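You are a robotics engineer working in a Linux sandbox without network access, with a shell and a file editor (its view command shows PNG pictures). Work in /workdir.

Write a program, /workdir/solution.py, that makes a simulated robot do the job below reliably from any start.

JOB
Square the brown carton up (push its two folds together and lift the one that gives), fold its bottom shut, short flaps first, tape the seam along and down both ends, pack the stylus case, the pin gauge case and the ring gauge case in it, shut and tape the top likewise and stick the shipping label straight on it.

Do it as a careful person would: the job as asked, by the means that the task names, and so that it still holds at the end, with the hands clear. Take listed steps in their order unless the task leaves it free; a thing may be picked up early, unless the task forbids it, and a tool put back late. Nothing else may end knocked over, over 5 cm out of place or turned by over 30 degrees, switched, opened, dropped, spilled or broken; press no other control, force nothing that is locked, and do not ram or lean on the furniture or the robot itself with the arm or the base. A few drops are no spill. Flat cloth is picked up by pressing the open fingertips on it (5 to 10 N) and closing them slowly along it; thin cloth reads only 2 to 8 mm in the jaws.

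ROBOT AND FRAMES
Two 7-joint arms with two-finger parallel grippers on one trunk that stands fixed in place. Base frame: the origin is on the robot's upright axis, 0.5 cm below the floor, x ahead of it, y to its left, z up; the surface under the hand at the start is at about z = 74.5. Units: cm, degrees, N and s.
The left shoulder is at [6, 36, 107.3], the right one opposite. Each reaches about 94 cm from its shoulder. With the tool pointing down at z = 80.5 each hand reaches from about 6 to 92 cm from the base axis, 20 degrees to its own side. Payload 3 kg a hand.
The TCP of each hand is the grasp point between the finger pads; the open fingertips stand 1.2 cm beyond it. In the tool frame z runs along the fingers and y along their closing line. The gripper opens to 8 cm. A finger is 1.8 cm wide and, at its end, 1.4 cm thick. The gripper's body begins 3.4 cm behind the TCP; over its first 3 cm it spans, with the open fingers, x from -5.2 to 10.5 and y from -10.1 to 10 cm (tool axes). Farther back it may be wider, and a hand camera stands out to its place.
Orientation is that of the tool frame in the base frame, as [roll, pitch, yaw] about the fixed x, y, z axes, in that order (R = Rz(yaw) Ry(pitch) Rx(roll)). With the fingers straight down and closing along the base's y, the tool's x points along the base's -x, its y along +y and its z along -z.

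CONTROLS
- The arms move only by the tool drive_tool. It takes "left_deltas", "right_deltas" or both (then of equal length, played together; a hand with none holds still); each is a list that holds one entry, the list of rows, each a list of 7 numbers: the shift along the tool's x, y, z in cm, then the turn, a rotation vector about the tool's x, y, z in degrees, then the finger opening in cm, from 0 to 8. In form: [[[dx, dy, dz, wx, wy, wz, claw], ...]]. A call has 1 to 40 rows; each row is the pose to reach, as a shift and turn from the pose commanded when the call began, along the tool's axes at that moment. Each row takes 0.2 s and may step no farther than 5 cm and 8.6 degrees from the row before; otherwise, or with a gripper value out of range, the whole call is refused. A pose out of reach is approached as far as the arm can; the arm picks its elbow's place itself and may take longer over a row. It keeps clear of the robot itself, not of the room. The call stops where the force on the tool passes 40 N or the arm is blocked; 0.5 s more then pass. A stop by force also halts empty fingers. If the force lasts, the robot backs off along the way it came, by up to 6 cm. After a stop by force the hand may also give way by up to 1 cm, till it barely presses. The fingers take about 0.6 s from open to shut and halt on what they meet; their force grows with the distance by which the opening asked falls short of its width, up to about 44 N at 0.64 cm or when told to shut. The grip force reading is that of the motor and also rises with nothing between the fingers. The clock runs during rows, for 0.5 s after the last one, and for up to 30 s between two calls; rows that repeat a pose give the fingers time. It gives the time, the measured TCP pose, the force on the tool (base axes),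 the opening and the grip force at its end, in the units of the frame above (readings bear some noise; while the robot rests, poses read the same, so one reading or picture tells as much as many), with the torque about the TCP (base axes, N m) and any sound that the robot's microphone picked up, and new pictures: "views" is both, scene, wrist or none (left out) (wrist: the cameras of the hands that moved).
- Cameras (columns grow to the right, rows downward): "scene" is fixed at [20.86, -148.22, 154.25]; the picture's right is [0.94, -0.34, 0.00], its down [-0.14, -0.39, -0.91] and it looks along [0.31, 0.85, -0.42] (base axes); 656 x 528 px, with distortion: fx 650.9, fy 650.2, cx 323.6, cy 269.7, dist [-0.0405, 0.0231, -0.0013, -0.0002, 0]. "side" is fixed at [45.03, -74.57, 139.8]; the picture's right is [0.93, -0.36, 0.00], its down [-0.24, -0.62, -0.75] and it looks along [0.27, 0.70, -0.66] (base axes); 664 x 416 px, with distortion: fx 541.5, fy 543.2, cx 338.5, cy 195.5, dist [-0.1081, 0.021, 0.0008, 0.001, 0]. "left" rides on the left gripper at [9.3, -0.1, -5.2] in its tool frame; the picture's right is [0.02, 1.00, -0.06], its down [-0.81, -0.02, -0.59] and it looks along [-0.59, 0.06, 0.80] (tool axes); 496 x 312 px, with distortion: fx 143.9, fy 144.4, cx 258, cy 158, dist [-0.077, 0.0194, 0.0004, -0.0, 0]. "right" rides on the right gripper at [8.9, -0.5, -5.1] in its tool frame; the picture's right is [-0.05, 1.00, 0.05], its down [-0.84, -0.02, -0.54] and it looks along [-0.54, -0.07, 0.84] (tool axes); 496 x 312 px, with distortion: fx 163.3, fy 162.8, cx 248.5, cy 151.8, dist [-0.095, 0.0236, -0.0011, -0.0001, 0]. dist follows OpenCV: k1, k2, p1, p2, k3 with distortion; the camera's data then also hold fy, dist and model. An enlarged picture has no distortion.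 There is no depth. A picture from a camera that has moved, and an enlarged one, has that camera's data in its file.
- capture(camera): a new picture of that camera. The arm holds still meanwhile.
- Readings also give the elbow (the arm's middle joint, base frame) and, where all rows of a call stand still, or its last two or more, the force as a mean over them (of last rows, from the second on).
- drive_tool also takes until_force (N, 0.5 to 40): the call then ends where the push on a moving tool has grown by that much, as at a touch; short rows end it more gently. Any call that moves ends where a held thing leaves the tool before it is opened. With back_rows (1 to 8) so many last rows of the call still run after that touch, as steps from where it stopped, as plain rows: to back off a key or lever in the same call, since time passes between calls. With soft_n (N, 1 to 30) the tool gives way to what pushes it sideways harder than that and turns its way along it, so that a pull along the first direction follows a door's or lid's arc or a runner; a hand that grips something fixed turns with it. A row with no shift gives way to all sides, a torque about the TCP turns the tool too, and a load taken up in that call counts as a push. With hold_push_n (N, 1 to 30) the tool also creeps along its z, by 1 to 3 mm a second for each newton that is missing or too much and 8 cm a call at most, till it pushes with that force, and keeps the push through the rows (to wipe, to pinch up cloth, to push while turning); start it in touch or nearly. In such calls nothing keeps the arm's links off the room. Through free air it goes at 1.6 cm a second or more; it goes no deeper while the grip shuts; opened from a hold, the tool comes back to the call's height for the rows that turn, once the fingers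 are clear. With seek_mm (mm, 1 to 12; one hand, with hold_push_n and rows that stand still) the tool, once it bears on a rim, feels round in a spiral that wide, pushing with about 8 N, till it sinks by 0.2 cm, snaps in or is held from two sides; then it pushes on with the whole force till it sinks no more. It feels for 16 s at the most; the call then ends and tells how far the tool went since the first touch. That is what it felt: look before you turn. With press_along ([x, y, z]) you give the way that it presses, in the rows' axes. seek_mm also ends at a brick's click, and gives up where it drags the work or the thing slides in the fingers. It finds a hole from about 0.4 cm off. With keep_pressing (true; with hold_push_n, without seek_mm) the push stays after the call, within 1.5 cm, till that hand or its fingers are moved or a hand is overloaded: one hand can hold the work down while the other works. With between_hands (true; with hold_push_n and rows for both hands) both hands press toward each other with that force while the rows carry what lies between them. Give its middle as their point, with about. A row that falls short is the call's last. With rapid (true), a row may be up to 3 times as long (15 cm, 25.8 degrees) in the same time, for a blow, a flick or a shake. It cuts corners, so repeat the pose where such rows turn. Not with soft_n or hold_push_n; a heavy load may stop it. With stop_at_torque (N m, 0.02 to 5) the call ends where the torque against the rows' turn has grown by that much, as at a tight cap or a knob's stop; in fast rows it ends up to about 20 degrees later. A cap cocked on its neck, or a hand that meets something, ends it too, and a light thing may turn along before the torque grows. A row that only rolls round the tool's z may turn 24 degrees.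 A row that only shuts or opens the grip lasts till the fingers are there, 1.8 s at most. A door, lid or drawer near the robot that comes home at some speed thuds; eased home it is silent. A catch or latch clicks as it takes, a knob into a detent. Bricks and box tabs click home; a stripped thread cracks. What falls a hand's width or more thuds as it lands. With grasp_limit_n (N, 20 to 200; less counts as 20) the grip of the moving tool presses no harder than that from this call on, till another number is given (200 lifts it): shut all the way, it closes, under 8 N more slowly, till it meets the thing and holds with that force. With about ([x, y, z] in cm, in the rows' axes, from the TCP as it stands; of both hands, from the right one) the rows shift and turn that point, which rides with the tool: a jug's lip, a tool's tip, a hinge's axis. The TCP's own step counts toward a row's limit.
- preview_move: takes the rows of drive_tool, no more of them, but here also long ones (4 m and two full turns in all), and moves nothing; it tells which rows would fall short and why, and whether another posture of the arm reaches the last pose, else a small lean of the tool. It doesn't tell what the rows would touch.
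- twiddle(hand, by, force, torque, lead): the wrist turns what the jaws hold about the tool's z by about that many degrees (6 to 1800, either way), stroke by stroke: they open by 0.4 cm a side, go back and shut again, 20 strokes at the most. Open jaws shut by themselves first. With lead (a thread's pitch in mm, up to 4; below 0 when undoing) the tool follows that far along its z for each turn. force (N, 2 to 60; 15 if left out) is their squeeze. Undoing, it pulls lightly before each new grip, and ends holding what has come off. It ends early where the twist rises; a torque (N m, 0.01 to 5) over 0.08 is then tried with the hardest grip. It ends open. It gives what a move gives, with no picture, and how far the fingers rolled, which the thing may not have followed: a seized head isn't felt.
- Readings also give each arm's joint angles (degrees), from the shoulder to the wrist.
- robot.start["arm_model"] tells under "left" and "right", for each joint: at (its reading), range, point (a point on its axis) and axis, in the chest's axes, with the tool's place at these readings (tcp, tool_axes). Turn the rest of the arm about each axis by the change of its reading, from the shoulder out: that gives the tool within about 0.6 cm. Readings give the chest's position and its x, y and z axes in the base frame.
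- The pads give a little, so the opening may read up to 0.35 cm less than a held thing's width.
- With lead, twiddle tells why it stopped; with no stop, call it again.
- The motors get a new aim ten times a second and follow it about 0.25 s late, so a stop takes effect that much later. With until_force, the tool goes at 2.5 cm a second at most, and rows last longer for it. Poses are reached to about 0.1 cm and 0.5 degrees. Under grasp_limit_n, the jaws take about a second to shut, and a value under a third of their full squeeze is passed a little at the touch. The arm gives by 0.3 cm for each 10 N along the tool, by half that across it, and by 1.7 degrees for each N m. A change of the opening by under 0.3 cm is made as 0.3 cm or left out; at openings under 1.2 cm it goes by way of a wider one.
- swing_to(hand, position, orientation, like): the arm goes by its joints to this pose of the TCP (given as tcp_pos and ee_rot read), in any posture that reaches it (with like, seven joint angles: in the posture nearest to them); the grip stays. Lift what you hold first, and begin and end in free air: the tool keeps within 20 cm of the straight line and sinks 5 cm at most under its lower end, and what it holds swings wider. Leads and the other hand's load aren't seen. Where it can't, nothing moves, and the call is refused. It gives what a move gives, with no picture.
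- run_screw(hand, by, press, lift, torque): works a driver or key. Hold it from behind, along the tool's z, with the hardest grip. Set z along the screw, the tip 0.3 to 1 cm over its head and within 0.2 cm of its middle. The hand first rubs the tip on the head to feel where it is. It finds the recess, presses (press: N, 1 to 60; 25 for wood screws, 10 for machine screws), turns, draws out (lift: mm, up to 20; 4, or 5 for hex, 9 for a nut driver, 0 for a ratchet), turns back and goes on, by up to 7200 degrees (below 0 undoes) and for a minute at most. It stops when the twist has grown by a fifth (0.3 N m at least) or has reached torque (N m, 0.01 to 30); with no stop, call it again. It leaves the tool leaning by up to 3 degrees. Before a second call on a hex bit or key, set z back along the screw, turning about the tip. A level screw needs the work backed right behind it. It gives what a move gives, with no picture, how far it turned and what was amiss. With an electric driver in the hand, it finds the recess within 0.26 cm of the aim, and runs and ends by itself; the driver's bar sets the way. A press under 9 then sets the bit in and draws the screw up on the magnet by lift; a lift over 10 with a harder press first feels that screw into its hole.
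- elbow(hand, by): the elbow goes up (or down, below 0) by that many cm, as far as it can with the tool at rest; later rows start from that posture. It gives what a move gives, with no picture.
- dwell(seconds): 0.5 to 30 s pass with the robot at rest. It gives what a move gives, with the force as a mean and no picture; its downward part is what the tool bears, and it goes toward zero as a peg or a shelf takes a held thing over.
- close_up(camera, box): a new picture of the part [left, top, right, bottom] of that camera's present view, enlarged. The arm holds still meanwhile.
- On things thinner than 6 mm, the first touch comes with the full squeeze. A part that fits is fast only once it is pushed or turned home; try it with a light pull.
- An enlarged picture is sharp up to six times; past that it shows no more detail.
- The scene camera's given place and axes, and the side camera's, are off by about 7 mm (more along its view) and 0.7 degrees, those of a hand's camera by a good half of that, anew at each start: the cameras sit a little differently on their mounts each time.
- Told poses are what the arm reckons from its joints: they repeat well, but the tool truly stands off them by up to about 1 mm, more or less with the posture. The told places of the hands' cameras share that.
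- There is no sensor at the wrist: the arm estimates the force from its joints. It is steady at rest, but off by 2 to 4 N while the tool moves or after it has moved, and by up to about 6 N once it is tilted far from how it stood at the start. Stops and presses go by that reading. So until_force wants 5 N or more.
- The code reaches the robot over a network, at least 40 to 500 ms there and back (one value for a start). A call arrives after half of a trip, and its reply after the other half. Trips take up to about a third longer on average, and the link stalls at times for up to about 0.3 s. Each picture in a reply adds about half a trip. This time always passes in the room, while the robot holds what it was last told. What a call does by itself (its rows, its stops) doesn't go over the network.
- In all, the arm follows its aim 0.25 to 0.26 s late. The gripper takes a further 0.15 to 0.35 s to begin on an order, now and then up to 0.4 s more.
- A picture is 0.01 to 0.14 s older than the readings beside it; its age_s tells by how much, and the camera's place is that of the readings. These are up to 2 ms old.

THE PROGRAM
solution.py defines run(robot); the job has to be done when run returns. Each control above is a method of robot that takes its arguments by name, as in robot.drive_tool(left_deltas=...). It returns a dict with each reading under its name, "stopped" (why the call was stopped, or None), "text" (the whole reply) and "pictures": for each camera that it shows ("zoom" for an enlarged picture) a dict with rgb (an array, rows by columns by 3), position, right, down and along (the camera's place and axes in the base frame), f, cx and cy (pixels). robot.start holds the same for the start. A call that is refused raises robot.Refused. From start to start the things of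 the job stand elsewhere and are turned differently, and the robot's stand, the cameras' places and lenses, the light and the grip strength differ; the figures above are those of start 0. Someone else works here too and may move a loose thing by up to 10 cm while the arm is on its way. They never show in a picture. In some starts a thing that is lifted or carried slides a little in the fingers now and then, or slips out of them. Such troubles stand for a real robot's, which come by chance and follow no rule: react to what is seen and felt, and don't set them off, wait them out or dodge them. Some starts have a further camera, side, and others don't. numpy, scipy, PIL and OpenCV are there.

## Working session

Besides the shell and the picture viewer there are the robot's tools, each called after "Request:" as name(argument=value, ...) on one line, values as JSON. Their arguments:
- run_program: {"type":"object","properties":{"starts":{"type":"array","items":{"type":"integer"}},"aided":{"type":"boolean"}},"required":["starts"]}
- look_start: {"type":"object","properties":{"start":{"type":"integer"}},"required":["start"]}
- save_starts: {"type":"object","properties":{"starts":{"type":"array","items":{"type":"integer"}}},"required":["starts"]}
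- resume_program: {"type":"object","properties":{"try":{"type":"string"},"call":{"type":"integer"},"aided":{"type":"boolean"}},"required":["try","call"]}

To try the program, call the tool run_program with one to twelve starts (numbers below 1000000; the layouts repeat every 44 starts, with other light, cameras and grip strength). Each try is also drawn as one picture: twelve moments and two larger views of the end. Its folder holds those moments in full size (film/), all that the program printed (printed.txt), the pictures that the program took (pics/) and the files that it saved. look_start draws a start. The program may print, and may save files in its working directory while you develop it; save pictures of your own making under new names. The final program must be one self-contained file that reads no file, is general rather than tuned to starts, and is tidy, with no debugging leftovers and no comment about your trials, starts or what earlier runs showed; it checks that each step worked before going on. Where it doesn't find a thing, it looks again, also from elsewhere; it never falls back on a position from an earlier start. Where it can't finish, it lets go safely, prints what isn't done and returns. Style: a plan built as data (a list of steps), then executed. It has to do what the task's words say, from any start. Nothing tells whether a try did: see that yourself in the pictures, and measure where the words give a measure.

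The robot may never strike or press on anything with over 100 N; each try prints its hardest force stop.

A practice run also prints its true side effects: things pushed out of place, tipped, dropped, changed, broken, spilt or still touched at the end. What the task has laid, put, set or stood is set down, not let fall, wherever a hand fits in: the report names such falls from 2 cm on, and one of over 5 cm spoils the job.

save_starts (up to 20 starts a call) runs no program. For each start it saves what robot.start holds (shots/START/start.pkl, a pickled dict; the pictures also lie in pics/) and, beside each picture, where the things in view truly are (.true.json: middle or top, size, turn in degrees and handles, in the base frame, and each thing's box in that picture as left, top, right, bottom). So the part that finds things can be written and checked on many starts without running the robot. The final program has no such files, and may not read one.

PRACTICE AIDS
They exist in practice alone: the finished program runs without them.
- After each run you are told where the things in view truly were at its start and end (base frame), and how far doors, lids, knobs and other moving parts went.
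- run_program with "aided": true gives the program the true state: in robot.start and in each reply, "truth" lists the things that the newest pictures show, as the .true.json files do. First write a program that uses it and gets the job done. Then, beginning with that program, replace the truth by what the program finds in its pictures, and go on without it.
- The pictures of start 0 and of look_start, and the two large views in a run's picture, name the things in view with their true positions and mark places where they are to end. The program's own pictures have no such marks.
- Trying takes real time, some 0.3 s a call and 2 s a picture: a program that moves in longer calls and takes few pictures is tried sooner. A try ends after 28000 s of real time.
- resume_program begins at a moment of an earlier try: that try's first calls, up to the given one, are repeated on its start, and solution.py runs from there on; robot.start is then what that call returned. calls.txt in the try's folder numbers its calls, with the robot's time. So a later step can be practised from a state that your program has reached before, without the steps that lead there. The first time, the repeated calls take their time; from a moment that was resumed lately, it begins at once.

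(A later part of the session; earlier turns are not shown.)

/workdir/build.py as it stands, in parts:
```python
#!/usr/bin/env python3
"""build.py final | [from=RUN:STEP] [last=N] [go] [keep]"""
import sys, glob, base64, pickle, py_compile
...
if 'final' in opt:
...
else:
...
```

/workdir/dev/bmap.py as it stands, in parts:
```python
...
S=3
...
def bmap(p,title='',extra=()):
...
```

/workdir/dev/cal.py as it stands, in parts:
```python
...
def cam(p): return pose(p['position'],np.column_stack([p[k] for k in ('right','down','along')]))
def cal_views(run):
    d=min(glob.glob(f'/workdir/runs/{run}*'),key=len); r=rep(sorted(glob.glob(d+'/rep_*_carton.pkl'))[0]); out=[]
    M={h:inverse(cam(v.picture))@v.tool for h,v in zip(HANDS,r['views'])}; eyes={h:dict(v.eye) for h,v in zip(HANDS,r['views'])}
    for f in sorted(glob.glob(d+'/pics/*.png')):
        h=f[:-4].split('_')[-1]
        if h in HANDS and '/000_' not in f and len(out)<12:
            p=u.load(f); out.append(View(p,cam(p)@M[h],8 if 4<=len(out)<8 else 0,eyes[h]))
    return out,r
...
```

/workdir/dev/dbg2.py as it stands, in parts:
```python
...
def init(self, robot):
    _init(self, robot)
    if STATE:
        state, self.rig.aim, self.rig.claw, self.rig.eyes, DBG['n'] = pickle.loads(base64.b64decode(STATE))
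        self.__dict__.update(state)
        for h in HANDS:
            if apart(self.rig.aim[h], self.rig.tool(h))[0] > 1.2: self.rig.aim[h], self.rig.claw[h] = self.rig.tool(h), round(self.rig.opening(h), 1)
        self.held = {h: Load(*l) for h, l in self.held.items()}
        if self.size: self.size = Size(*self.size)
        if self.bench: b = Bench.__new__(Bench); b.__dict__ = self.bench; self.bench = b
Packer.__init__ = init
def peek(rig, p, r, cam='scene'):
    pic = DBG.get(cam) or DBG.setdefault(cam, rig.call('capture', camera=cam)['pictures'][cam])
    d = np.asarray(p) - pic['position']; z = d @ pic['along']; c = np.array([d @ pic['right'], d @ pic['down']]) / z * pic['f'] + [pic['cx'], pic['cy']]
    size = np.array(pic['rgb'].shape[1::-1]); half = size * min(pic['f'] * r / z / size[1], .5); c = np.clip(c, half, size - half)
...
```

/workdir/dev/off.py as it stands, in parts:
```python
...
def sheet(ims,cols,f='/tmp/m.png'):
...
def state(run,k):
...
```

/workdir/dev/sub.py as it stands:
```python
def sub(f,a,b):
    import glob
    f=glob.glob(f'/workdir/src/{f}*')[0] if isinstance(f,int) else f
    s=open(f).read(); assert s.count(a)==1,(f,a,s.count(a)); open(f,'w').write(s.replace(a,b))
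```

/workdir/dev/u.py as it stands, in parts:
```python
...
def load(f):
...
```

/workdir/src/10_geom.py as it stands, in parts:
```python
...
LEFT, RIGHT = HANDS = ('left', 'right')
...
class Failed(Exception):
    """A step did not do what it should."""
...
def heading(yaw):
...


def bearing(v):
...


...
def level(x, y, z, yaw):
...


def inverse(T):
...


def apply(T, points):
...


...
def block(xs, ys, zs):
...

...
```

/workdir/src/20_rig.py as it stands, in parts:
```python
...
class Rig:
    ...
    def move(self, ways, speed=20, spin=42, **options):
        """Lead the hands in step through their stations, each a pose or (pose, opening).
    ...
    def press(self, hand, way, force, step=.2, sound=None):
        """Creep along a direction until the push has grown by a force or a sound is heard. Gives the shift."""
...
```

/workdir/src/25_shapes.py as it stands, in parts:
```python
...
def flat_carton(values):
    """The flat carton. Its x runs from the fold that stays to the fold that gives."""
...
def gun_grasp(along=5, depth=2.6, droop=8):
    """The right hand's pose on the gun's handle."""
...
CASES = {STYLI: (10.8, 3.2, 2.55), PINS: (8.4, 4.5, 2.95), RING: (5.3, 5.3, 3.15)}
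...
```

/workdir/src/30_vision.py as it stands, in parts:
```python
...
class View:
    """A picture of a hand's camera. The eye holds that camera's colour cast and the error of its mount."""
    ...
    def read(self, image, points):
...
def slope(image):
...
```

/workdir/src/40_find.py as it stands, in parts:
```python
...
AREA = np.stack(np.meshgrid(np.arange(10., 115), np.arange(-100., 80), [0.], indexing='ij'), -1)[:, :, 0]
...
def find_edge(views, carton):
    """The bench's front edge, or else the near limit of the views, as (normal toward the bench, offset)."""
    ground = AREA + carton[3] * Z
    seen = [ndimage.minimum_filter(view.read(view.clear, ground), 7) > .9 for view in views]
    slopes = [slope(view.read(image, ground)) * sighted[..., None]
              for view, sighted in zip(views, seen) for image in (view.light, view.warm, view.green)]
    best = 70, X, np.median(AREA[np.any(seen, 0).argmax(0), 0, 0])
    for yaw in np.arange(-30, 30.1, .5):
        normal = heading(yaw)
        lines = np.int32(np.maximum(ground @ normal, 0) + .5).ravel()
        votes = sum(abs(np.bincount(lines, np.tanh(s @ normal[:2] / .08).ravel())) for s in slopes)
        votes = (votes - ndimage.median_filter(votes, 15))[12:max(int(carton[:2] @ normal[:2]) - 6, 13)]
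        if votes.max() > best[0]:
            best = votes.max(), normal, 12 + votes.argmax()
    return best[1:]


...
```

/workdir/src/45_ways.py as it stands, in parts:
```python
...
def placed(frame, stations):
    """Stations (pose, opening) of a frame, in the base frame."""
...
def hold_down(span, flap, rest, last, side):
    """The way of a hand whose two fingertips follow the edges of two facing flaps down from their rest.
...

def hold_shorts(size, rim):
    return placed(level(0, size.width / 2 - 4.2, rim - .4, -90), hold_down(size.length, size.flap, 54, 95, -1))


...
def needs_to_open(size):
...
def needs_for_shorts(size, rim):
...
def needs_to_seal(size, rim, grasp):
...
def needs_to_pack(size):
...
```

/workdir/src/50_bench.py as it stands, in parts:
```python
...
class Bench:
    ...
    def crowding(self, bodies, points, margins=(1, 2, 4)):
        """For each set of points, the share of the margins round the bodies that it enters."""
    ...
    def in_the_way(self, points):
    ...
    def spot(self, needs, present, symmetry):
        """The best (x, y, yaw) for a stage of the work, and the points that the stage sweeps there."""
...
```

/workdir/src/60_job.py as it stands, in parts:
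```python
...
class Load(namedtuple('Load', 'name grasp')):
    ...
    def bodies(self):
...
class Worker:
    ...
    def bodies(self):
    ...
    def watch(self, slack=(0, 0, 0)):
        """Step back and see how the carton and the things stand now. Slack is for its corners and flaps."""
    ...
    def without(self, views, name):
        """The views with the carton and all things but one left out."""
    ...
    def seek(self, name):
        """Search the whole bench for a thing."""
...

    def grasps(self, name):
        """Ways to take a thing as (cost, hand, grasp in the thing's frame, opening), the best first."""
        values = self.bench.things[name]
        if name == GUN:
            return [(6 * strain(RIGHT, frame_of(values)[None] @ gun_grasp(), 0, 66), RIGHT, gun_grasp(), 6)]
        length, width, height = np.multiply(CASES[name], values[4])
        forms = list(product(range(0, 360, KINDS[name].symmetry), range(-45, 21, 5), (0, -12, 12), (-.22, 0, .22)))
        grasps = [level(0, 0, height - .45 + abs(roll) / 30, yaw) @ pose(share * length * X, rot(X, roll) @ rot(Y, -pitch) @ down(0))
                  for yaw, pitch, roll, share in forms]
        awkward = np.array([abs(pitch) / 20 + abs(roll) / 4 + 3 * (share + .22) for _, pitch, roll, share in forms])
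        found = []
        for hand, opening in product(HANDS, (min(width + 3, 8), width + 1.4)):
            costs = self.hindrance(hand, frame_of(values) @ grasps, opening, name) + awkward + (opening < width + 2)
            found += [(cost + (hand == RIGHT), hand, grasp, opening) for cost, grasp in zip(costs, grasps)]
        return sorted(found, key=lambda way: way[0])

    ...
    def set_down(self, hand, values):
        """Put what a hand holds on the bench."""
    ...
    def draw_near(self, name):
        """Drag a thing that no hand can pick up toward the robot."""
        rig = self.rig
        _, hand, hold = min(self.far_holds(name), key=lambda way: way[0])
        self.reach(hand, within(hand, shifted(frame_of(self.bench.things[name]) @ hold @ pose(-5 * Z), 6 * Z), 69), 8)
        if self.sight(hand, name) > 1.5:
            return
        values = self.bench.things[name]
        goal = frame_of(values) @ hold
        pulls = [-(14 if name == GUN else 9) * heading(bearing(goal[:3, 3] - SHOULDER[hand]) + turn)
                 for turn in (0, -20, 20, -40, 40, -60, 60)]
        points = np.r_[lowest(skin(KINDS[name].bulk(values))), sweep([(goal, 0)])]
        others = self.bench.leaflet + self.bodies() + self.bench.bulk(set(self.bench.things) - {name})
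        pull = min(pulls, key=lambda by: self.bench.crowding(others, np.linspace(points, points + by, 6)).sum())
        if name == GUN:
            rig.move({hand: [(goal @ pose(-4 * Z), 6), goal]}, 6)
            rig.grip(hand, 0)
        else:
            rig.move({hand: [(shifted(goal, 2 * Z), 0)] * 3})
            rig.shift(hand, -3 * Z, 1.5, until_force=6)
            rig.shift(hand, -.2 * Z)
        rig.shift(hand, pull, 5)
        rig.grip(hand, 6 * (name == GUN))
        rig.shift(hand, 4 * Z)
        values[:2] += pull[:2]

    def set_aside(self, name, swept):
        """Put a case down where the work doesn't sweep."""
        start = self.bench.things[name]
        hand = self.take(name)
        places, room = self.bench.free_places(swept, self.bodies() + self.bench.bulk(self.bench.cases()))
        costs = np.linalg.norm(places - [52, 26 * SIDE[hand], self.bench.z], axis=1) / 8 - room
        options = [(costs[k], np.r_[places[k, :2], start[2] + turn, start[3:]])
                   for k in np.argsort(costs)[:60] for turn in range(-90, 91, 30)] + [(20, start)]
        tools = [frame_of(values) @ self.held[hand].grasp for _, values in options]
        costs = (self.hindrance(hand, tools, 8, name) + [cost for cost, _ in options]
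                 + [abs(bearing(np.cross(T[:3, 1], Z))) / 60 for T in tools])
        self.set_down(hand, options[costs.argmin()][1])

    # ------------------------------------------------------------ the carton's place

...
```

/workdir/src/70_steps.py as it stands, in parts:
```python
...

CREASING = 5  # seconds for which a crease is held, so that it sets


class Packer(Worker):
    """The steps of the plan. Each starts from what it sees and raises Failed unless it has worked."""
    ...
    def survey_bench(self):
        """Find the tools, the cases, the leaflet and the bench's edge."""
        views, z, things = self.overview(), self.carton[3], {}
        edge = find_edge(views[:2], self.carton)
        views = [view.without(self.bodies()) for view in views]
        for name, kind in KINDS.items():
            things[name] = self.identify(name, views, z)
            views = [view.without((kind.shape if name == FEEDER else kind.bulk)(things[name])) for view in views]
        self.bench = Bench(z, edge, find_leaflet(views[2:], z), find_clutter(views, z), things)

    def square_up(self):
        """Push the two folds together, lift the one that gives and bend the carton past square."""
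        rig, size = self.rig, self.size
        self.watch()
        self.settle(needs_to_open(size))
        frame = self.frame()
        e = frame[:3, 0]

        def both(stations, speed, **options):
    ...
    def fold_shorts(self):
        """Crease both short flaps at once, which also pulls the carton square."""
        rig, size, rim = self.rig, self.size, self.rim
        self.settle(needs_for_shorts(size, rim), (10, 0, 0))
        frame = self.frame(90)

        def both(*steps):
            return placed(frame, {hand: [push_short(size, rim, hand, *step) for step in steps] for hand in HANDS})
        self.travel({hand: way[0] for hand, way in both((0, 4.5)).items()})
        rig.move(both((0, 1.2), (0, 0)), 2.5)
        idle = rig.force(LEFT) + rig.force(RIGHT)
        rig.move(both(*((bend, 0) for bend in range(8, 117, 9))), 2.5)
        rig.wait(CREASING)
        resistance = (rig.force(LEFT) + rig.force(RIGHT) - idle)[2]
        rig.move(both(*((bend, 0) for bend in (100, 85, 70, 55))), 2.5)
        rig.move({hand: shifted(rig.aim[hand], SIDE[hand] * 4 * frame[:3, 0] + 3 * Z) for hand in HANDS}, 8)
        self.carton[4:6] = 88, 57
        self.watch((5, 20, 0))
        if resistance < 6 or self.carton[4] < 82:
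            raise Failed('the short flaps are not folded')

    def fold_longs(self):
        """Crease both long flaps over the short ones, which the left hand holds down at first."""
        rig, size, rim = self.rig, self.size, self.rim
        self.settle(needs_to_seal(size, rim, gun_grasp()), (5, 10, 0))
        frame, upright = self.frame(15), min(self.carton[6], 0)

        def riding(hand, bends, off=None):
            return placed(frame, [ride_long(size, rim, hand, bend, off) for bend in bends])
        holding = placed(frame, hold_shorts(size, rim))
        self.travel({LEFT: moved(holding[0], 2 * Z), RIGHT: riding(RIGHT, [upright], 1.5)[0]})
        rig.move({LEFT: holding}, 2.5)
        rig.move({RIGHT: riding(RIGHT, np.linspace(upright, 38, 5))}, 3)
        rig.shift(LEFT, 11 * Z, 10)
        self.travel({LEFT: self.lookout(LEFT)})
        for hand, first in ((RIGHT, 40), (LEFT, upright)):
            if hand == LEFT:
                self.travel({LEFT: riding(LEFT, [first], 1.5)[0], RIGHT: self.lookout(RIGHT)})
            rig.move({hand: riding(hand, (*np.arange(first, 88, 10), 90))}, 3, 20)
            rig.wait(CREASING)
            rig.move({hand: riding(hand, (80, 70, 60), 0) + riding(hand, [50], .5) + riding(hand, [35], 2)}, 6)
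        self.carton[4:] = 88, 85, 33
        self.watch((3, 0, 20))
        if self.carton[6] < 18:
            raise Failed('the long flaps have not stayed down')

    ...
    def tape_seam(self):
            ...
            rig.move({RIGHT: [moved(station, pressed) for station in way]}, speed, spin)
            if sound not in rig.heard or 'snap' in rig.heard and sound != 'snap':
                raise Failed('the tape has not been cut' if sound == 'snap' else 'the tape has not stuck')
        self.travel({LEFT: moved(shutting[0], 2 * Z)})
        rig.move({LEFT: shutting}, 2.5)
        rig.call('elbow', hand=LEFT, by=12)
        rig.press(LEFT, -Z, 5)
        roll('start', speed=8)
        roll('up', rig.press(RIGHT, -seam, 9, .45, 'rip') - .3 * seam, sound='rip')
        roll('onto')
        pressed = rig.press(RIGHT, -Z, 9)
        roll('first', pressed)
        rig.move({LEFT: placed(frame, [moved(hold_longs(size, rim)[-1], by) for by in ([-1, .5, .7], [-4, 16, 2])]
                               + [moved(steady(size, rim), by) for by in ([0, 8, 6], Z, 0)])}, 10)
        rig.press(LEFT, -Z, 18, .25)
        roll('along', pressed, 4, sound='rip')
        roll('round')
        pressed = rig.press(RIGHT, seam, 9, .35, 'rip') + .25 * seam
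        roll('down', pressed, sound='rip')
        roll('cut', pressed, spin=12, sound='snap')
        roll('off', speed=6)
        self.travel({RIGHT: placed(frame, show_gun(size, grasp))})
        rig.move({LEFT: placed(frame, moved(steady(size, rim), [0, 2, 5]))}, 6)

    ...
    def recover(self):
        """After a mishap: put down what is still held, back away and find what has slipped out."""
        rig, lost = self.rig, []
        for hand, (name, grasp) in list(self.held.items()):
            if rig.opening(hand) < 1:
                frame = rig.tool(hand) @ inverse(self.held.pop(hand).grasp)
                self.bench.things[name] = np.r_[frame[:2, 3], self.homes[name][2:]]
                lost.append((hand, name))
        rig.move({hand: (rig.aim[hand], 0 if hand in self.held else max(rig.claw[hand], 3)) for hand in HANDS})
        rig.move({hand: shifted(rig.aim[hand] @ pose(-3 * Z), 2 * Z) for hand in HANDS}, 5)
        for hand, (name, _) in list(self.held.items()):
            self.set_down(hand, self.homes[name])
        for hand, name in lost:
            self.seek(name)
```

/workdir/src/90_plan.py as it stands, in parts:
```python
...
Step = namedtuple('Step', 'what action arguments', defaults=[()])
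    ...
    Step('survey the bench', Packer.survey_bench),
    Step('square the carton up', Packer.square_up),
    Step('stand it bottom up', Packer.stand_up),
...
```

```bash
cd /workdir && python3 - <<'E'
exec(open('dev/sub.py').read())
sub(70,"""        edge = find_edge(views[:2], self.carton)
        views = [view.without(self.bodies()) for view in views]
""","""        views = [view.without(self.bodies()) for view in views]
        edge = find_edge(views[:2], self.carton)
""")
sub(70,"""    def square_up(self):""",'''    def clear_bench(self):
        """Park the cases beside the work, the easiest first, while no standing carton is in the arms' way."""
        for _ in CASES:
            costs = {name: self.grasps(name)[0][0] for name in CASES}
            cases = [name for name in CASES if costs[name] > 4 or name in self.bench.in_the_way(WORK + self.bench.z * Z)]
            if cases:
                self.set_aside(min(cases, key=costs.get), WORK + self.bench.z * Z)

    def square_up(self):''')
sub(70,"CREASING = 5  # seconds for which a crease is held, so that it sets\n","CREASING = 5  # seconds for which a crease is held, so that it sets\nWORK = block(range(30, 79), range(-40, 17), (0,))  # where both arms can work on the carton\n")
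sub(90,"    Step('square the carton up'","    Step('clear room for the work', Packer.clear_bench),\n    Step('square the carton up'")
sub(70,"rig.press(RIGHT, -seam, 9, .45, 'rip')","rig.press(RIGHT, -seam, 5.5, .45, 'rip')")
sub(70,"rig.press(RIGHT, seam, 9, .35, 'rip')","rig.press(RIGHT, seam, 5.5, .35, 'rip')")
sub(45,"""def hold_shorts(size, rim):
    return placed(level(0, size.width / 2 - 4.2, rim - .4, -90), hold_down(size.length, size.flap, 54, 95, -1))
""","""def hold_shorts(size, rim, rest=60):
    return placed(level(0, size.width / 2 - 4.2, rim - .4, -90), hold_down(size.length, size.flap, rest, 95, -1))
""")
sub(70,"""        self.carton[4:6] = 88, 57
        self.watch((5, 20, 0))
""","""        self.carton[4:6] = 88, 62 if rim > size.height + 1 else 55
        self.watch((5, 0, 0))
""")
sub(70,"gun_grasp()), (5, 10, 0))","gun_grasp()), (5, 0, 0))")
sub(70,"hold_shorts(size, rim))","hold_shorts(size, rim, self.carton[5]))")
sub(70,"""        rig.move({RIGHT: riding(RIGHT, np.linspace(upright, 38, 5))}, 3)
""","""        if rig.move({RIGHT: riding(RIGHT, np.linspace(upright, 38, 5))}, 2.5, until_force=17):
            raise Failed('a short flap blocks the long one')
""")
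sub(60,"""        self.set_down(hand, options[costs.argmin()][1])
""","""        self.set_down(hand, options[costs.argmin()][1])
        self.homes[name] = self.bench.things[name].copy()
""")
sub(70,"""        for hand, name in lost:
            self.seek(name)
""","""        if self.bench:
            self.watch(10 * (self.carton[4:] != 0) * (self.state != 'flat'))
        for name in lost:
            self.seek(name)
""")
sub(70,"lost.append((hand, name))","lost.append(name)")
E
python3 - <<'E'
exec(open('/workdir/dev/bmap.py').read())
def survey_views(run):
    d=min(glob.glob(f'/workdir/runs/{run}*'),key=len); st=pickle.load(open(f'{d}/state_2.pkl','rb')); eyes=st[3]
    r=rep(sorted(glob.glob(d+'/rep_*_carton.pkl'))[1]); M={h:inverse(cam(v.picture))@v.tool for h,v in zip(HANDS,r['views'])}
    fs=[f for f in sorted(glob.glob(d+'/pics/*.png')) if f[:-4].split('_')[-1] in HANDS][6:10]; out=[]
    for f in fs:
        h=f[:-4].split('_')[-1]; p=u.load(f); out.append(View(p,cam(p)@M[h],0,eyes[h]))
    return out
ims=[]
for i in (2,7,12,21,23,26,33,39):
    p=state(f'108_start{i}',2); V=[v.without(p.bodies()) for v in survey_views(f'108_start{i}')]
    old=p.bench.edge; p.bench.edge=e=find_edge(V[:2],p.carton); print(i,'edge',round(bearing(old[0])),old[1],'->',round(bearing(e[0])),e[1],{n[:4]:(round(g[0],1),g[1]) for n in CASES for g in p.grasps(n)[:1]},end=' ')
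    im_extra=[]; th=dict(p.bench.things)
    for n in CASES: del p.bench.things[n]
    s=p.size; at=p.carton[:3].copy()
    for needs,sym,col in ((needs_to_open(s),360,(255,0,255)),(needs_for_shorts(s,s.flap+s.height),180,None),(needs_to_seal(s,s.flap+s.height,gun_grasp()),180,(0,150,0)),(needs_to_pack(s),180,(0,0,255)),(needs_for_shorts(s,s.height+.2),180,None),(needs_to_seal(s,s.height+.2,gun_grasp()),180,(255,0,0))):
        at,_=p.bench.spot(needs,at,sym); print(round(p.bench.cost,1),end=' ')
        if col: im_extra.append(([apply(level(at[0],at[1],0,at[2]),needs.footing)],col))
    print(); p.bench.things=th; ims.append(bmap(p,i,im_extra))
sheet(ims,3)
E
```

```text
2 edge 0 15.0 -> 0 15.0 {'styl': (np.float64(0.2), 'left'), 'pin ': (np.float64(0.0), 'left'), 'ring': (np.float64(0.2), 'left')} 1.6 0.2 2.5 2.0 1.8 2.4 
7 edge 11 31 -> 11 31 {'styl': (np.float64(1.0), 'left'), 'pin ': (np.float64(5.6), 'right'), 'ring': (np.float64(0.0), 'left')} 2.6 0.2 4.1 2.5 2.1 2.5 
12 edge -14 30 -> -14 30 {'styl': (np.float64(0.0), 'left'), 'pin ': (np.float64(0.8), 'left'), 'ring': (np.float64(0.0), 'left')} 3.1 0.1 3.1 2.1 1.9 2.4 
21 edge -15 32 -> -15 32 {'styl': (np.float64(2.1), 'right'), 'pin ': (np.float64(12.9), 'right'), 'ring': (np.float64(1.0), 'right')} 3.9 1.3 3.6 3.8 1.9 2.7 
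23 edge 10 32 -> 10 32 {'styl': (np.float64(0.0), 'left'), 'pin ': (np.float64(0.0), 'left'), 'ring': (np.float64(0.0), 'left')} 2.3 0.2 4.1 2.1 1.9 2.4 
26 edge -30 46 -> -28 47 {'styl': (np.float64(0.0), 'left'), 'pin ': (np.float64(30.8), 'left'), 'ring': (np.float64(0.0), 'left')} 3.2 1.4 46.7 22.9 2.6 8.9 
33 edge -12 29 -> -12 29 {'styl': (np.float64(0.0), 'left'), 'pin ': (np.float64(18.5), 'left'), 'ring': (np.float64(0.0), 'left')} 2.1 0.0 2.3 2.0 1.9 2.4 
39 edge -12 28 -> -12 28 {'styl': (np.float64(0.0), 'left'), 'pin ': (np.float64(12.9), 'right'), 'ring': (np.float64(0.0), 'left')} 3.3 1.3 4.2 2.3 1.7 2.7 
```

View /tmp/m.png

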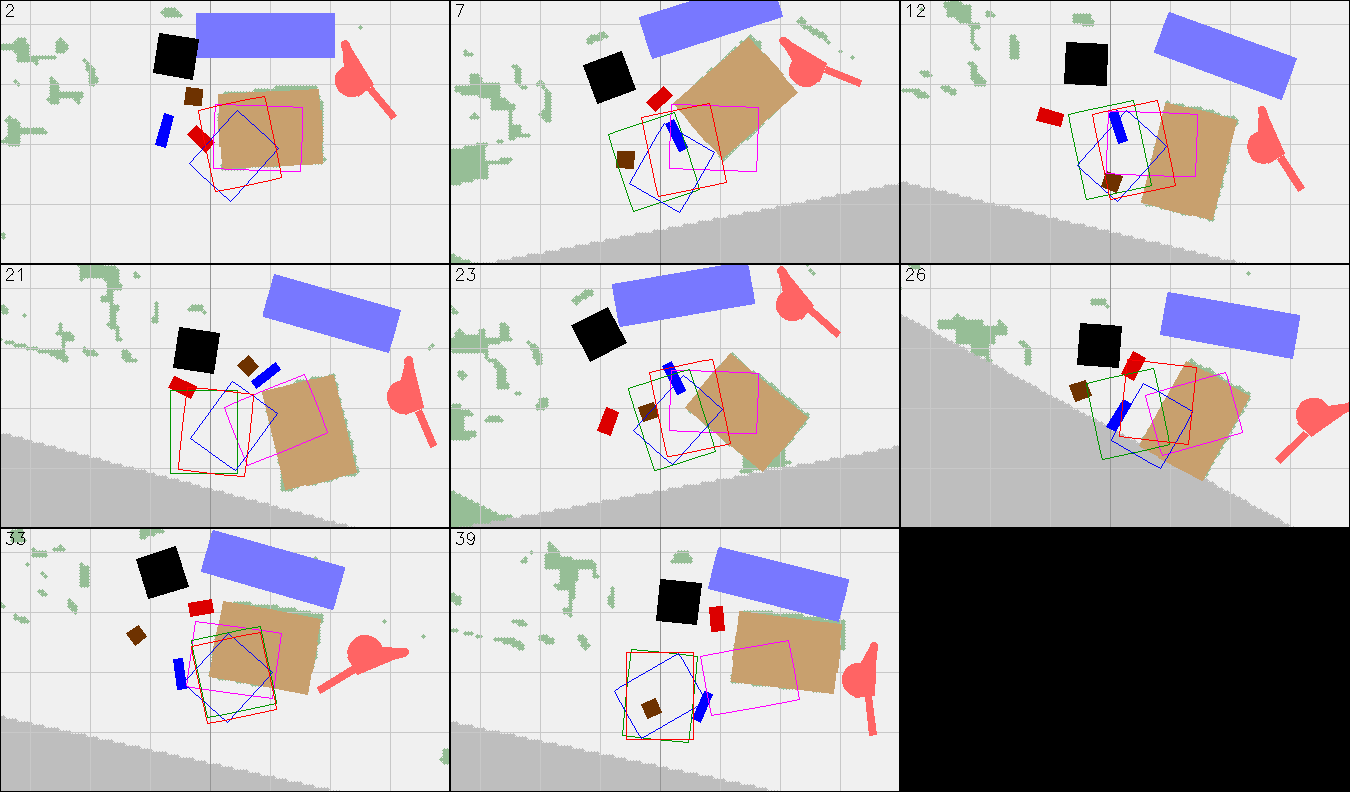

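```bash
cd /workdir && cat >> dev/bmap.py <<'E'
def survey_views(run):
    d=min(glob.glob(f'/workdir/runs/{run}*'),key=len); st=pickle.load(open(f'{d}/state_2.pkl','rb')); eyes=st[3]
    r=rep(sorted(glob.glob(d+'/rep_*_carton.pkl'))[1]); M={h:inverse(cam(v.picture))@v.tool for h,v in zip(HANDS,r['views'])}
    fs=[f for f in sorted(glob.glob(d+'/pics/*.png')) if f[:-4].split('_')[-1] in HANDS][6:10]; out=[]
    for f in fs:
        h=f[:-4].split('_')[-1]; p=u.load(f); out.append(View(p,cam(p)@M[h],0,eyes[h]))
    return out
E
python3 - <<'E'
exec(open('/workdir/dev/bmap.py').read())
ims=[]
for i in (26,2):
    p=state(f'108_start{i}',2); views=[v.without(p.bodies()) for v in survey_views(f'108_start{i}')][:2]; carton=p.carton
    ground = AREA + carton[3] * Z
    seen = [ndimage.minimum_filter(view.read(view.clear, ground), 7) > .9 for view in views]
    for v,s in zip(views,seen): ims.append(cv2.resize(np.uint8(np.dstack([v.read(np.float32(v.picture['rgb'][...,k]),ground) for k in range(3)])*(.5+.5*s[...,None]))[::-1,::-1],None,fx=3,fy=3))
    slopes = [slope(view.read(image, ground)) * sighted[..., None] for view, sighted in zip(views, seen) for image in (view.light, view.warm, view.green)]
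    R=[]
    for yaw in np.arange(-30, 30.1, .5):
        normal = heading(yaw)
        lines = np.int32(np.maximum(ground @ normal, 0) + .5).ravel()
        votes = sum(abs(np.bincount(lines, np.tanh(s @ normal[:2] / .08).ravel())) for s in slopes)
        votes = (votes - ndimage.median_filter(votes, 15))[12:max(int(carton[:2] @ normal[:2]) - 6, 13)]
        R.append((round(votes.max()),float(yaw),int(12+votes.argmax())))
    print(i,R[::6])
sheet(ims,2)
E
```

```text
26 [(57, -30.0, 45), (63, -27.0, 49), (41, -24.0, 53), (20, -21.0, 28), (21, -18.0, 27), (25, -15.0, 26), (20, -12.0, 25), (45, -9.0, 23), (42, -6.0, 23), (27, -3.0, 23), (2, 0.0, 17), (7, 3.0, 14), (11, 6.0, 19), (20, 9.0, 19), (24, 12.0, 20), (17, 15.0, 25), (32, 18.0, 36), (15, 21.0, 18), (16, 24.0, 23), (24, 27.0, 20), (29, 30.0, 15)]
2 [(37, -30.0, 56), (49, -27.0, 32), (28, -24.0, 37), (29, -21.0, 41), (31, -18.0, 45), (17, -15.0, 49), (11, -12.0, 16), (9, -9.0, 58), (12, -6.0, 59), (14, -3.0, 19), (6, 0.0, 17), (11, 3.0, 30), (8, 6.0, 15), (15, 9.0, 49), (9, 12.0, 23), (14, 15.0, 18), (30, 18.0, 31), (13, 21.0, 42), (25, 24.0, 19), (43, 27.0, 13), (24, 30.0, 30)]
```

View /tmp/m.png

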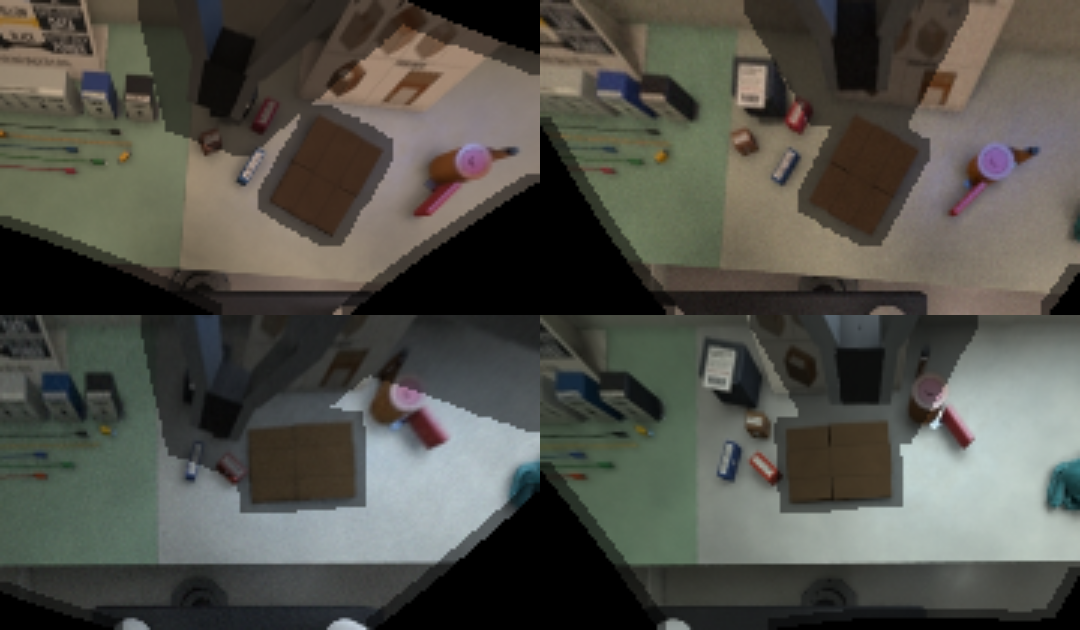

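```bash
cd /workdir && grep -n 'slope(' src/*.py; python3 - <<'E'
exec(open('dev/sub.py').read())
sub(40,"np.tanh(s @ normal[:2] / .08)","np.tanh(s @ normal[1::-1] / .08)")
sub(40,"[12:max(int(carton[:2] @ normal[:2]) - 6, 13)]","[20:int(np.clip(carton[:2] @ normal[:2] - 10, 21, 45))]")
sub(40,"12 + votes.argmax()","20 + votes.argmax()")
sub(40,"    best = 70, X, np.median(AREA[np.any(seen, 0).argmax(0), 0, 0])\n","    best = -np.inf, X, 0\n")
sub(40,"The bench's front edge, or else the near limit of the views, as","The bench's front edge as")
E
python3 - <<'E'
exec(open('/workdir/dev/bmap.py').read())
ims=[]
for run in [f'108_start{i}' for i in (2,7,12,21,23,26,33,39)]+['106_start30','106_start35','106_start1']:
    try:
        if run<'108': V,r=cal_views(run); V=V[:2]; c=r['values']; V=[v.without(flat_carton(c)) for v in V]
        else: p=state(run,2); c=p.carton; V=[v.without(p.bodies()) for v in survey_views(run)][:2]
    except Exception as e: print(run,e); continue
    e=find_edge(V,c); g=AREA+c[3]*Z; v=V[1]
    im=np.uint8(np.dstack([v.read(np.float32(v.picture['rgb'][...,k]),g) for k in range(3)])); im[(abs(AREA@e[0]-e[1])<.5)&(AREA[...,1]%4<2)]=(255,0,0)
    ims.append(cv2.resize(im[::-1,::-1],None,fx=2,fy=2)); print(run,round(bearing(e[0]),1),e[1],end='; ')
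sheet(ims,4)
E
```

```text
src/30_vision.py:93:def slope(image):
src/30_vision.py:113:        edges = slope(sample(view.contrast(colour), pixels))
src/30_vision.py:123:            rim = slope(inside)
src/40_find.py:91:    slopes = [slope(view.read(image, ground)) * sighted[..., None]
108_start2 0.5 31; 108_start7 11.5 30; 108_start12 -13.5 30; 108_start21 -15.0 32; 108_start23 10.5 32; 108_start26 -4.0 23; 108_start33 -12.5 29; 108_start39 -12.0 28; 106_start30 list index out of range
106_start35 list index out of range
106_start1 list index out of range
```

View /tmp/m.png

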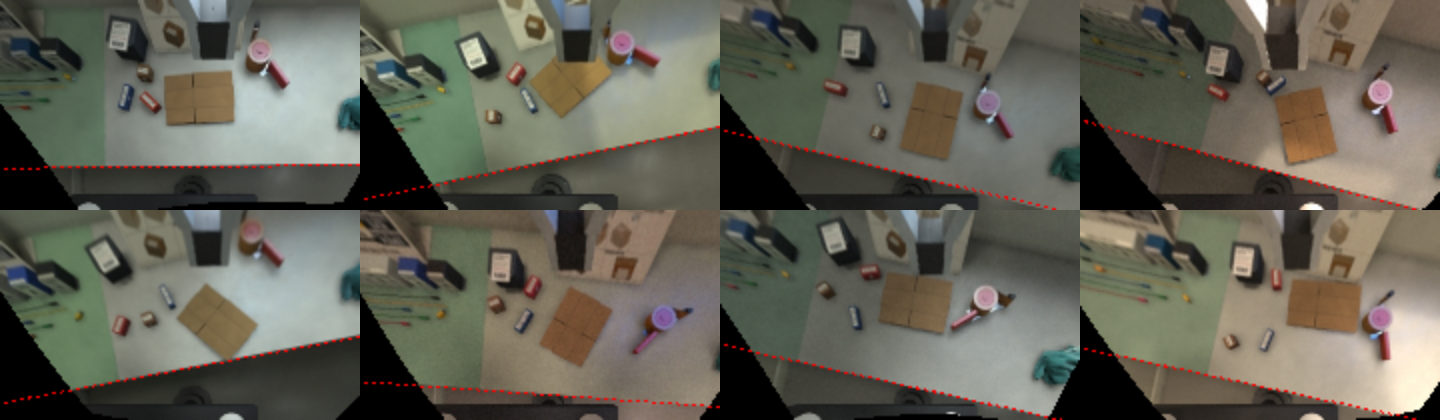

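```bash
cd /workdir && python3 - <<'E'
exec(open('dev/sub.py').read())
sub(60,'''    def grasps(self, name):
        """Ways to take a thing as (cost, hand, grasp in the thing's frame, opening), the best first."""
        values = self.bench.things[name]
''','''    def grasps(self, name, by=(0, 0)):
        """Ways to take a thing, shifted or not, as (cost, hand, grasp in its frame, opening), the best first."""
        values = self.bench.things[name] + [*by, 0, 0, 0]
''')
sub(60,"for turn in (0, -20, 20, -40, 40, -60, 60)]","for turn in (0, -20, 20, -40, 40, -60, 60, -80, 80)]")
sub(60,"""        pull = min(pulls, key=lambda by: self.bench.crowding(others, np.linspace(points, points + by, 6)).sum())
""","""        pull = min(pulls, key=lambda by: min(self.grasps(name, by[:2])[0][0], 15) / 10
                   + self.bench.crowding(others, np.linspace(points, points + by, 6)[1:], (0, 0, 1, 3)).sum())
""")
E
./build.py go
```

```text
(no output)
```

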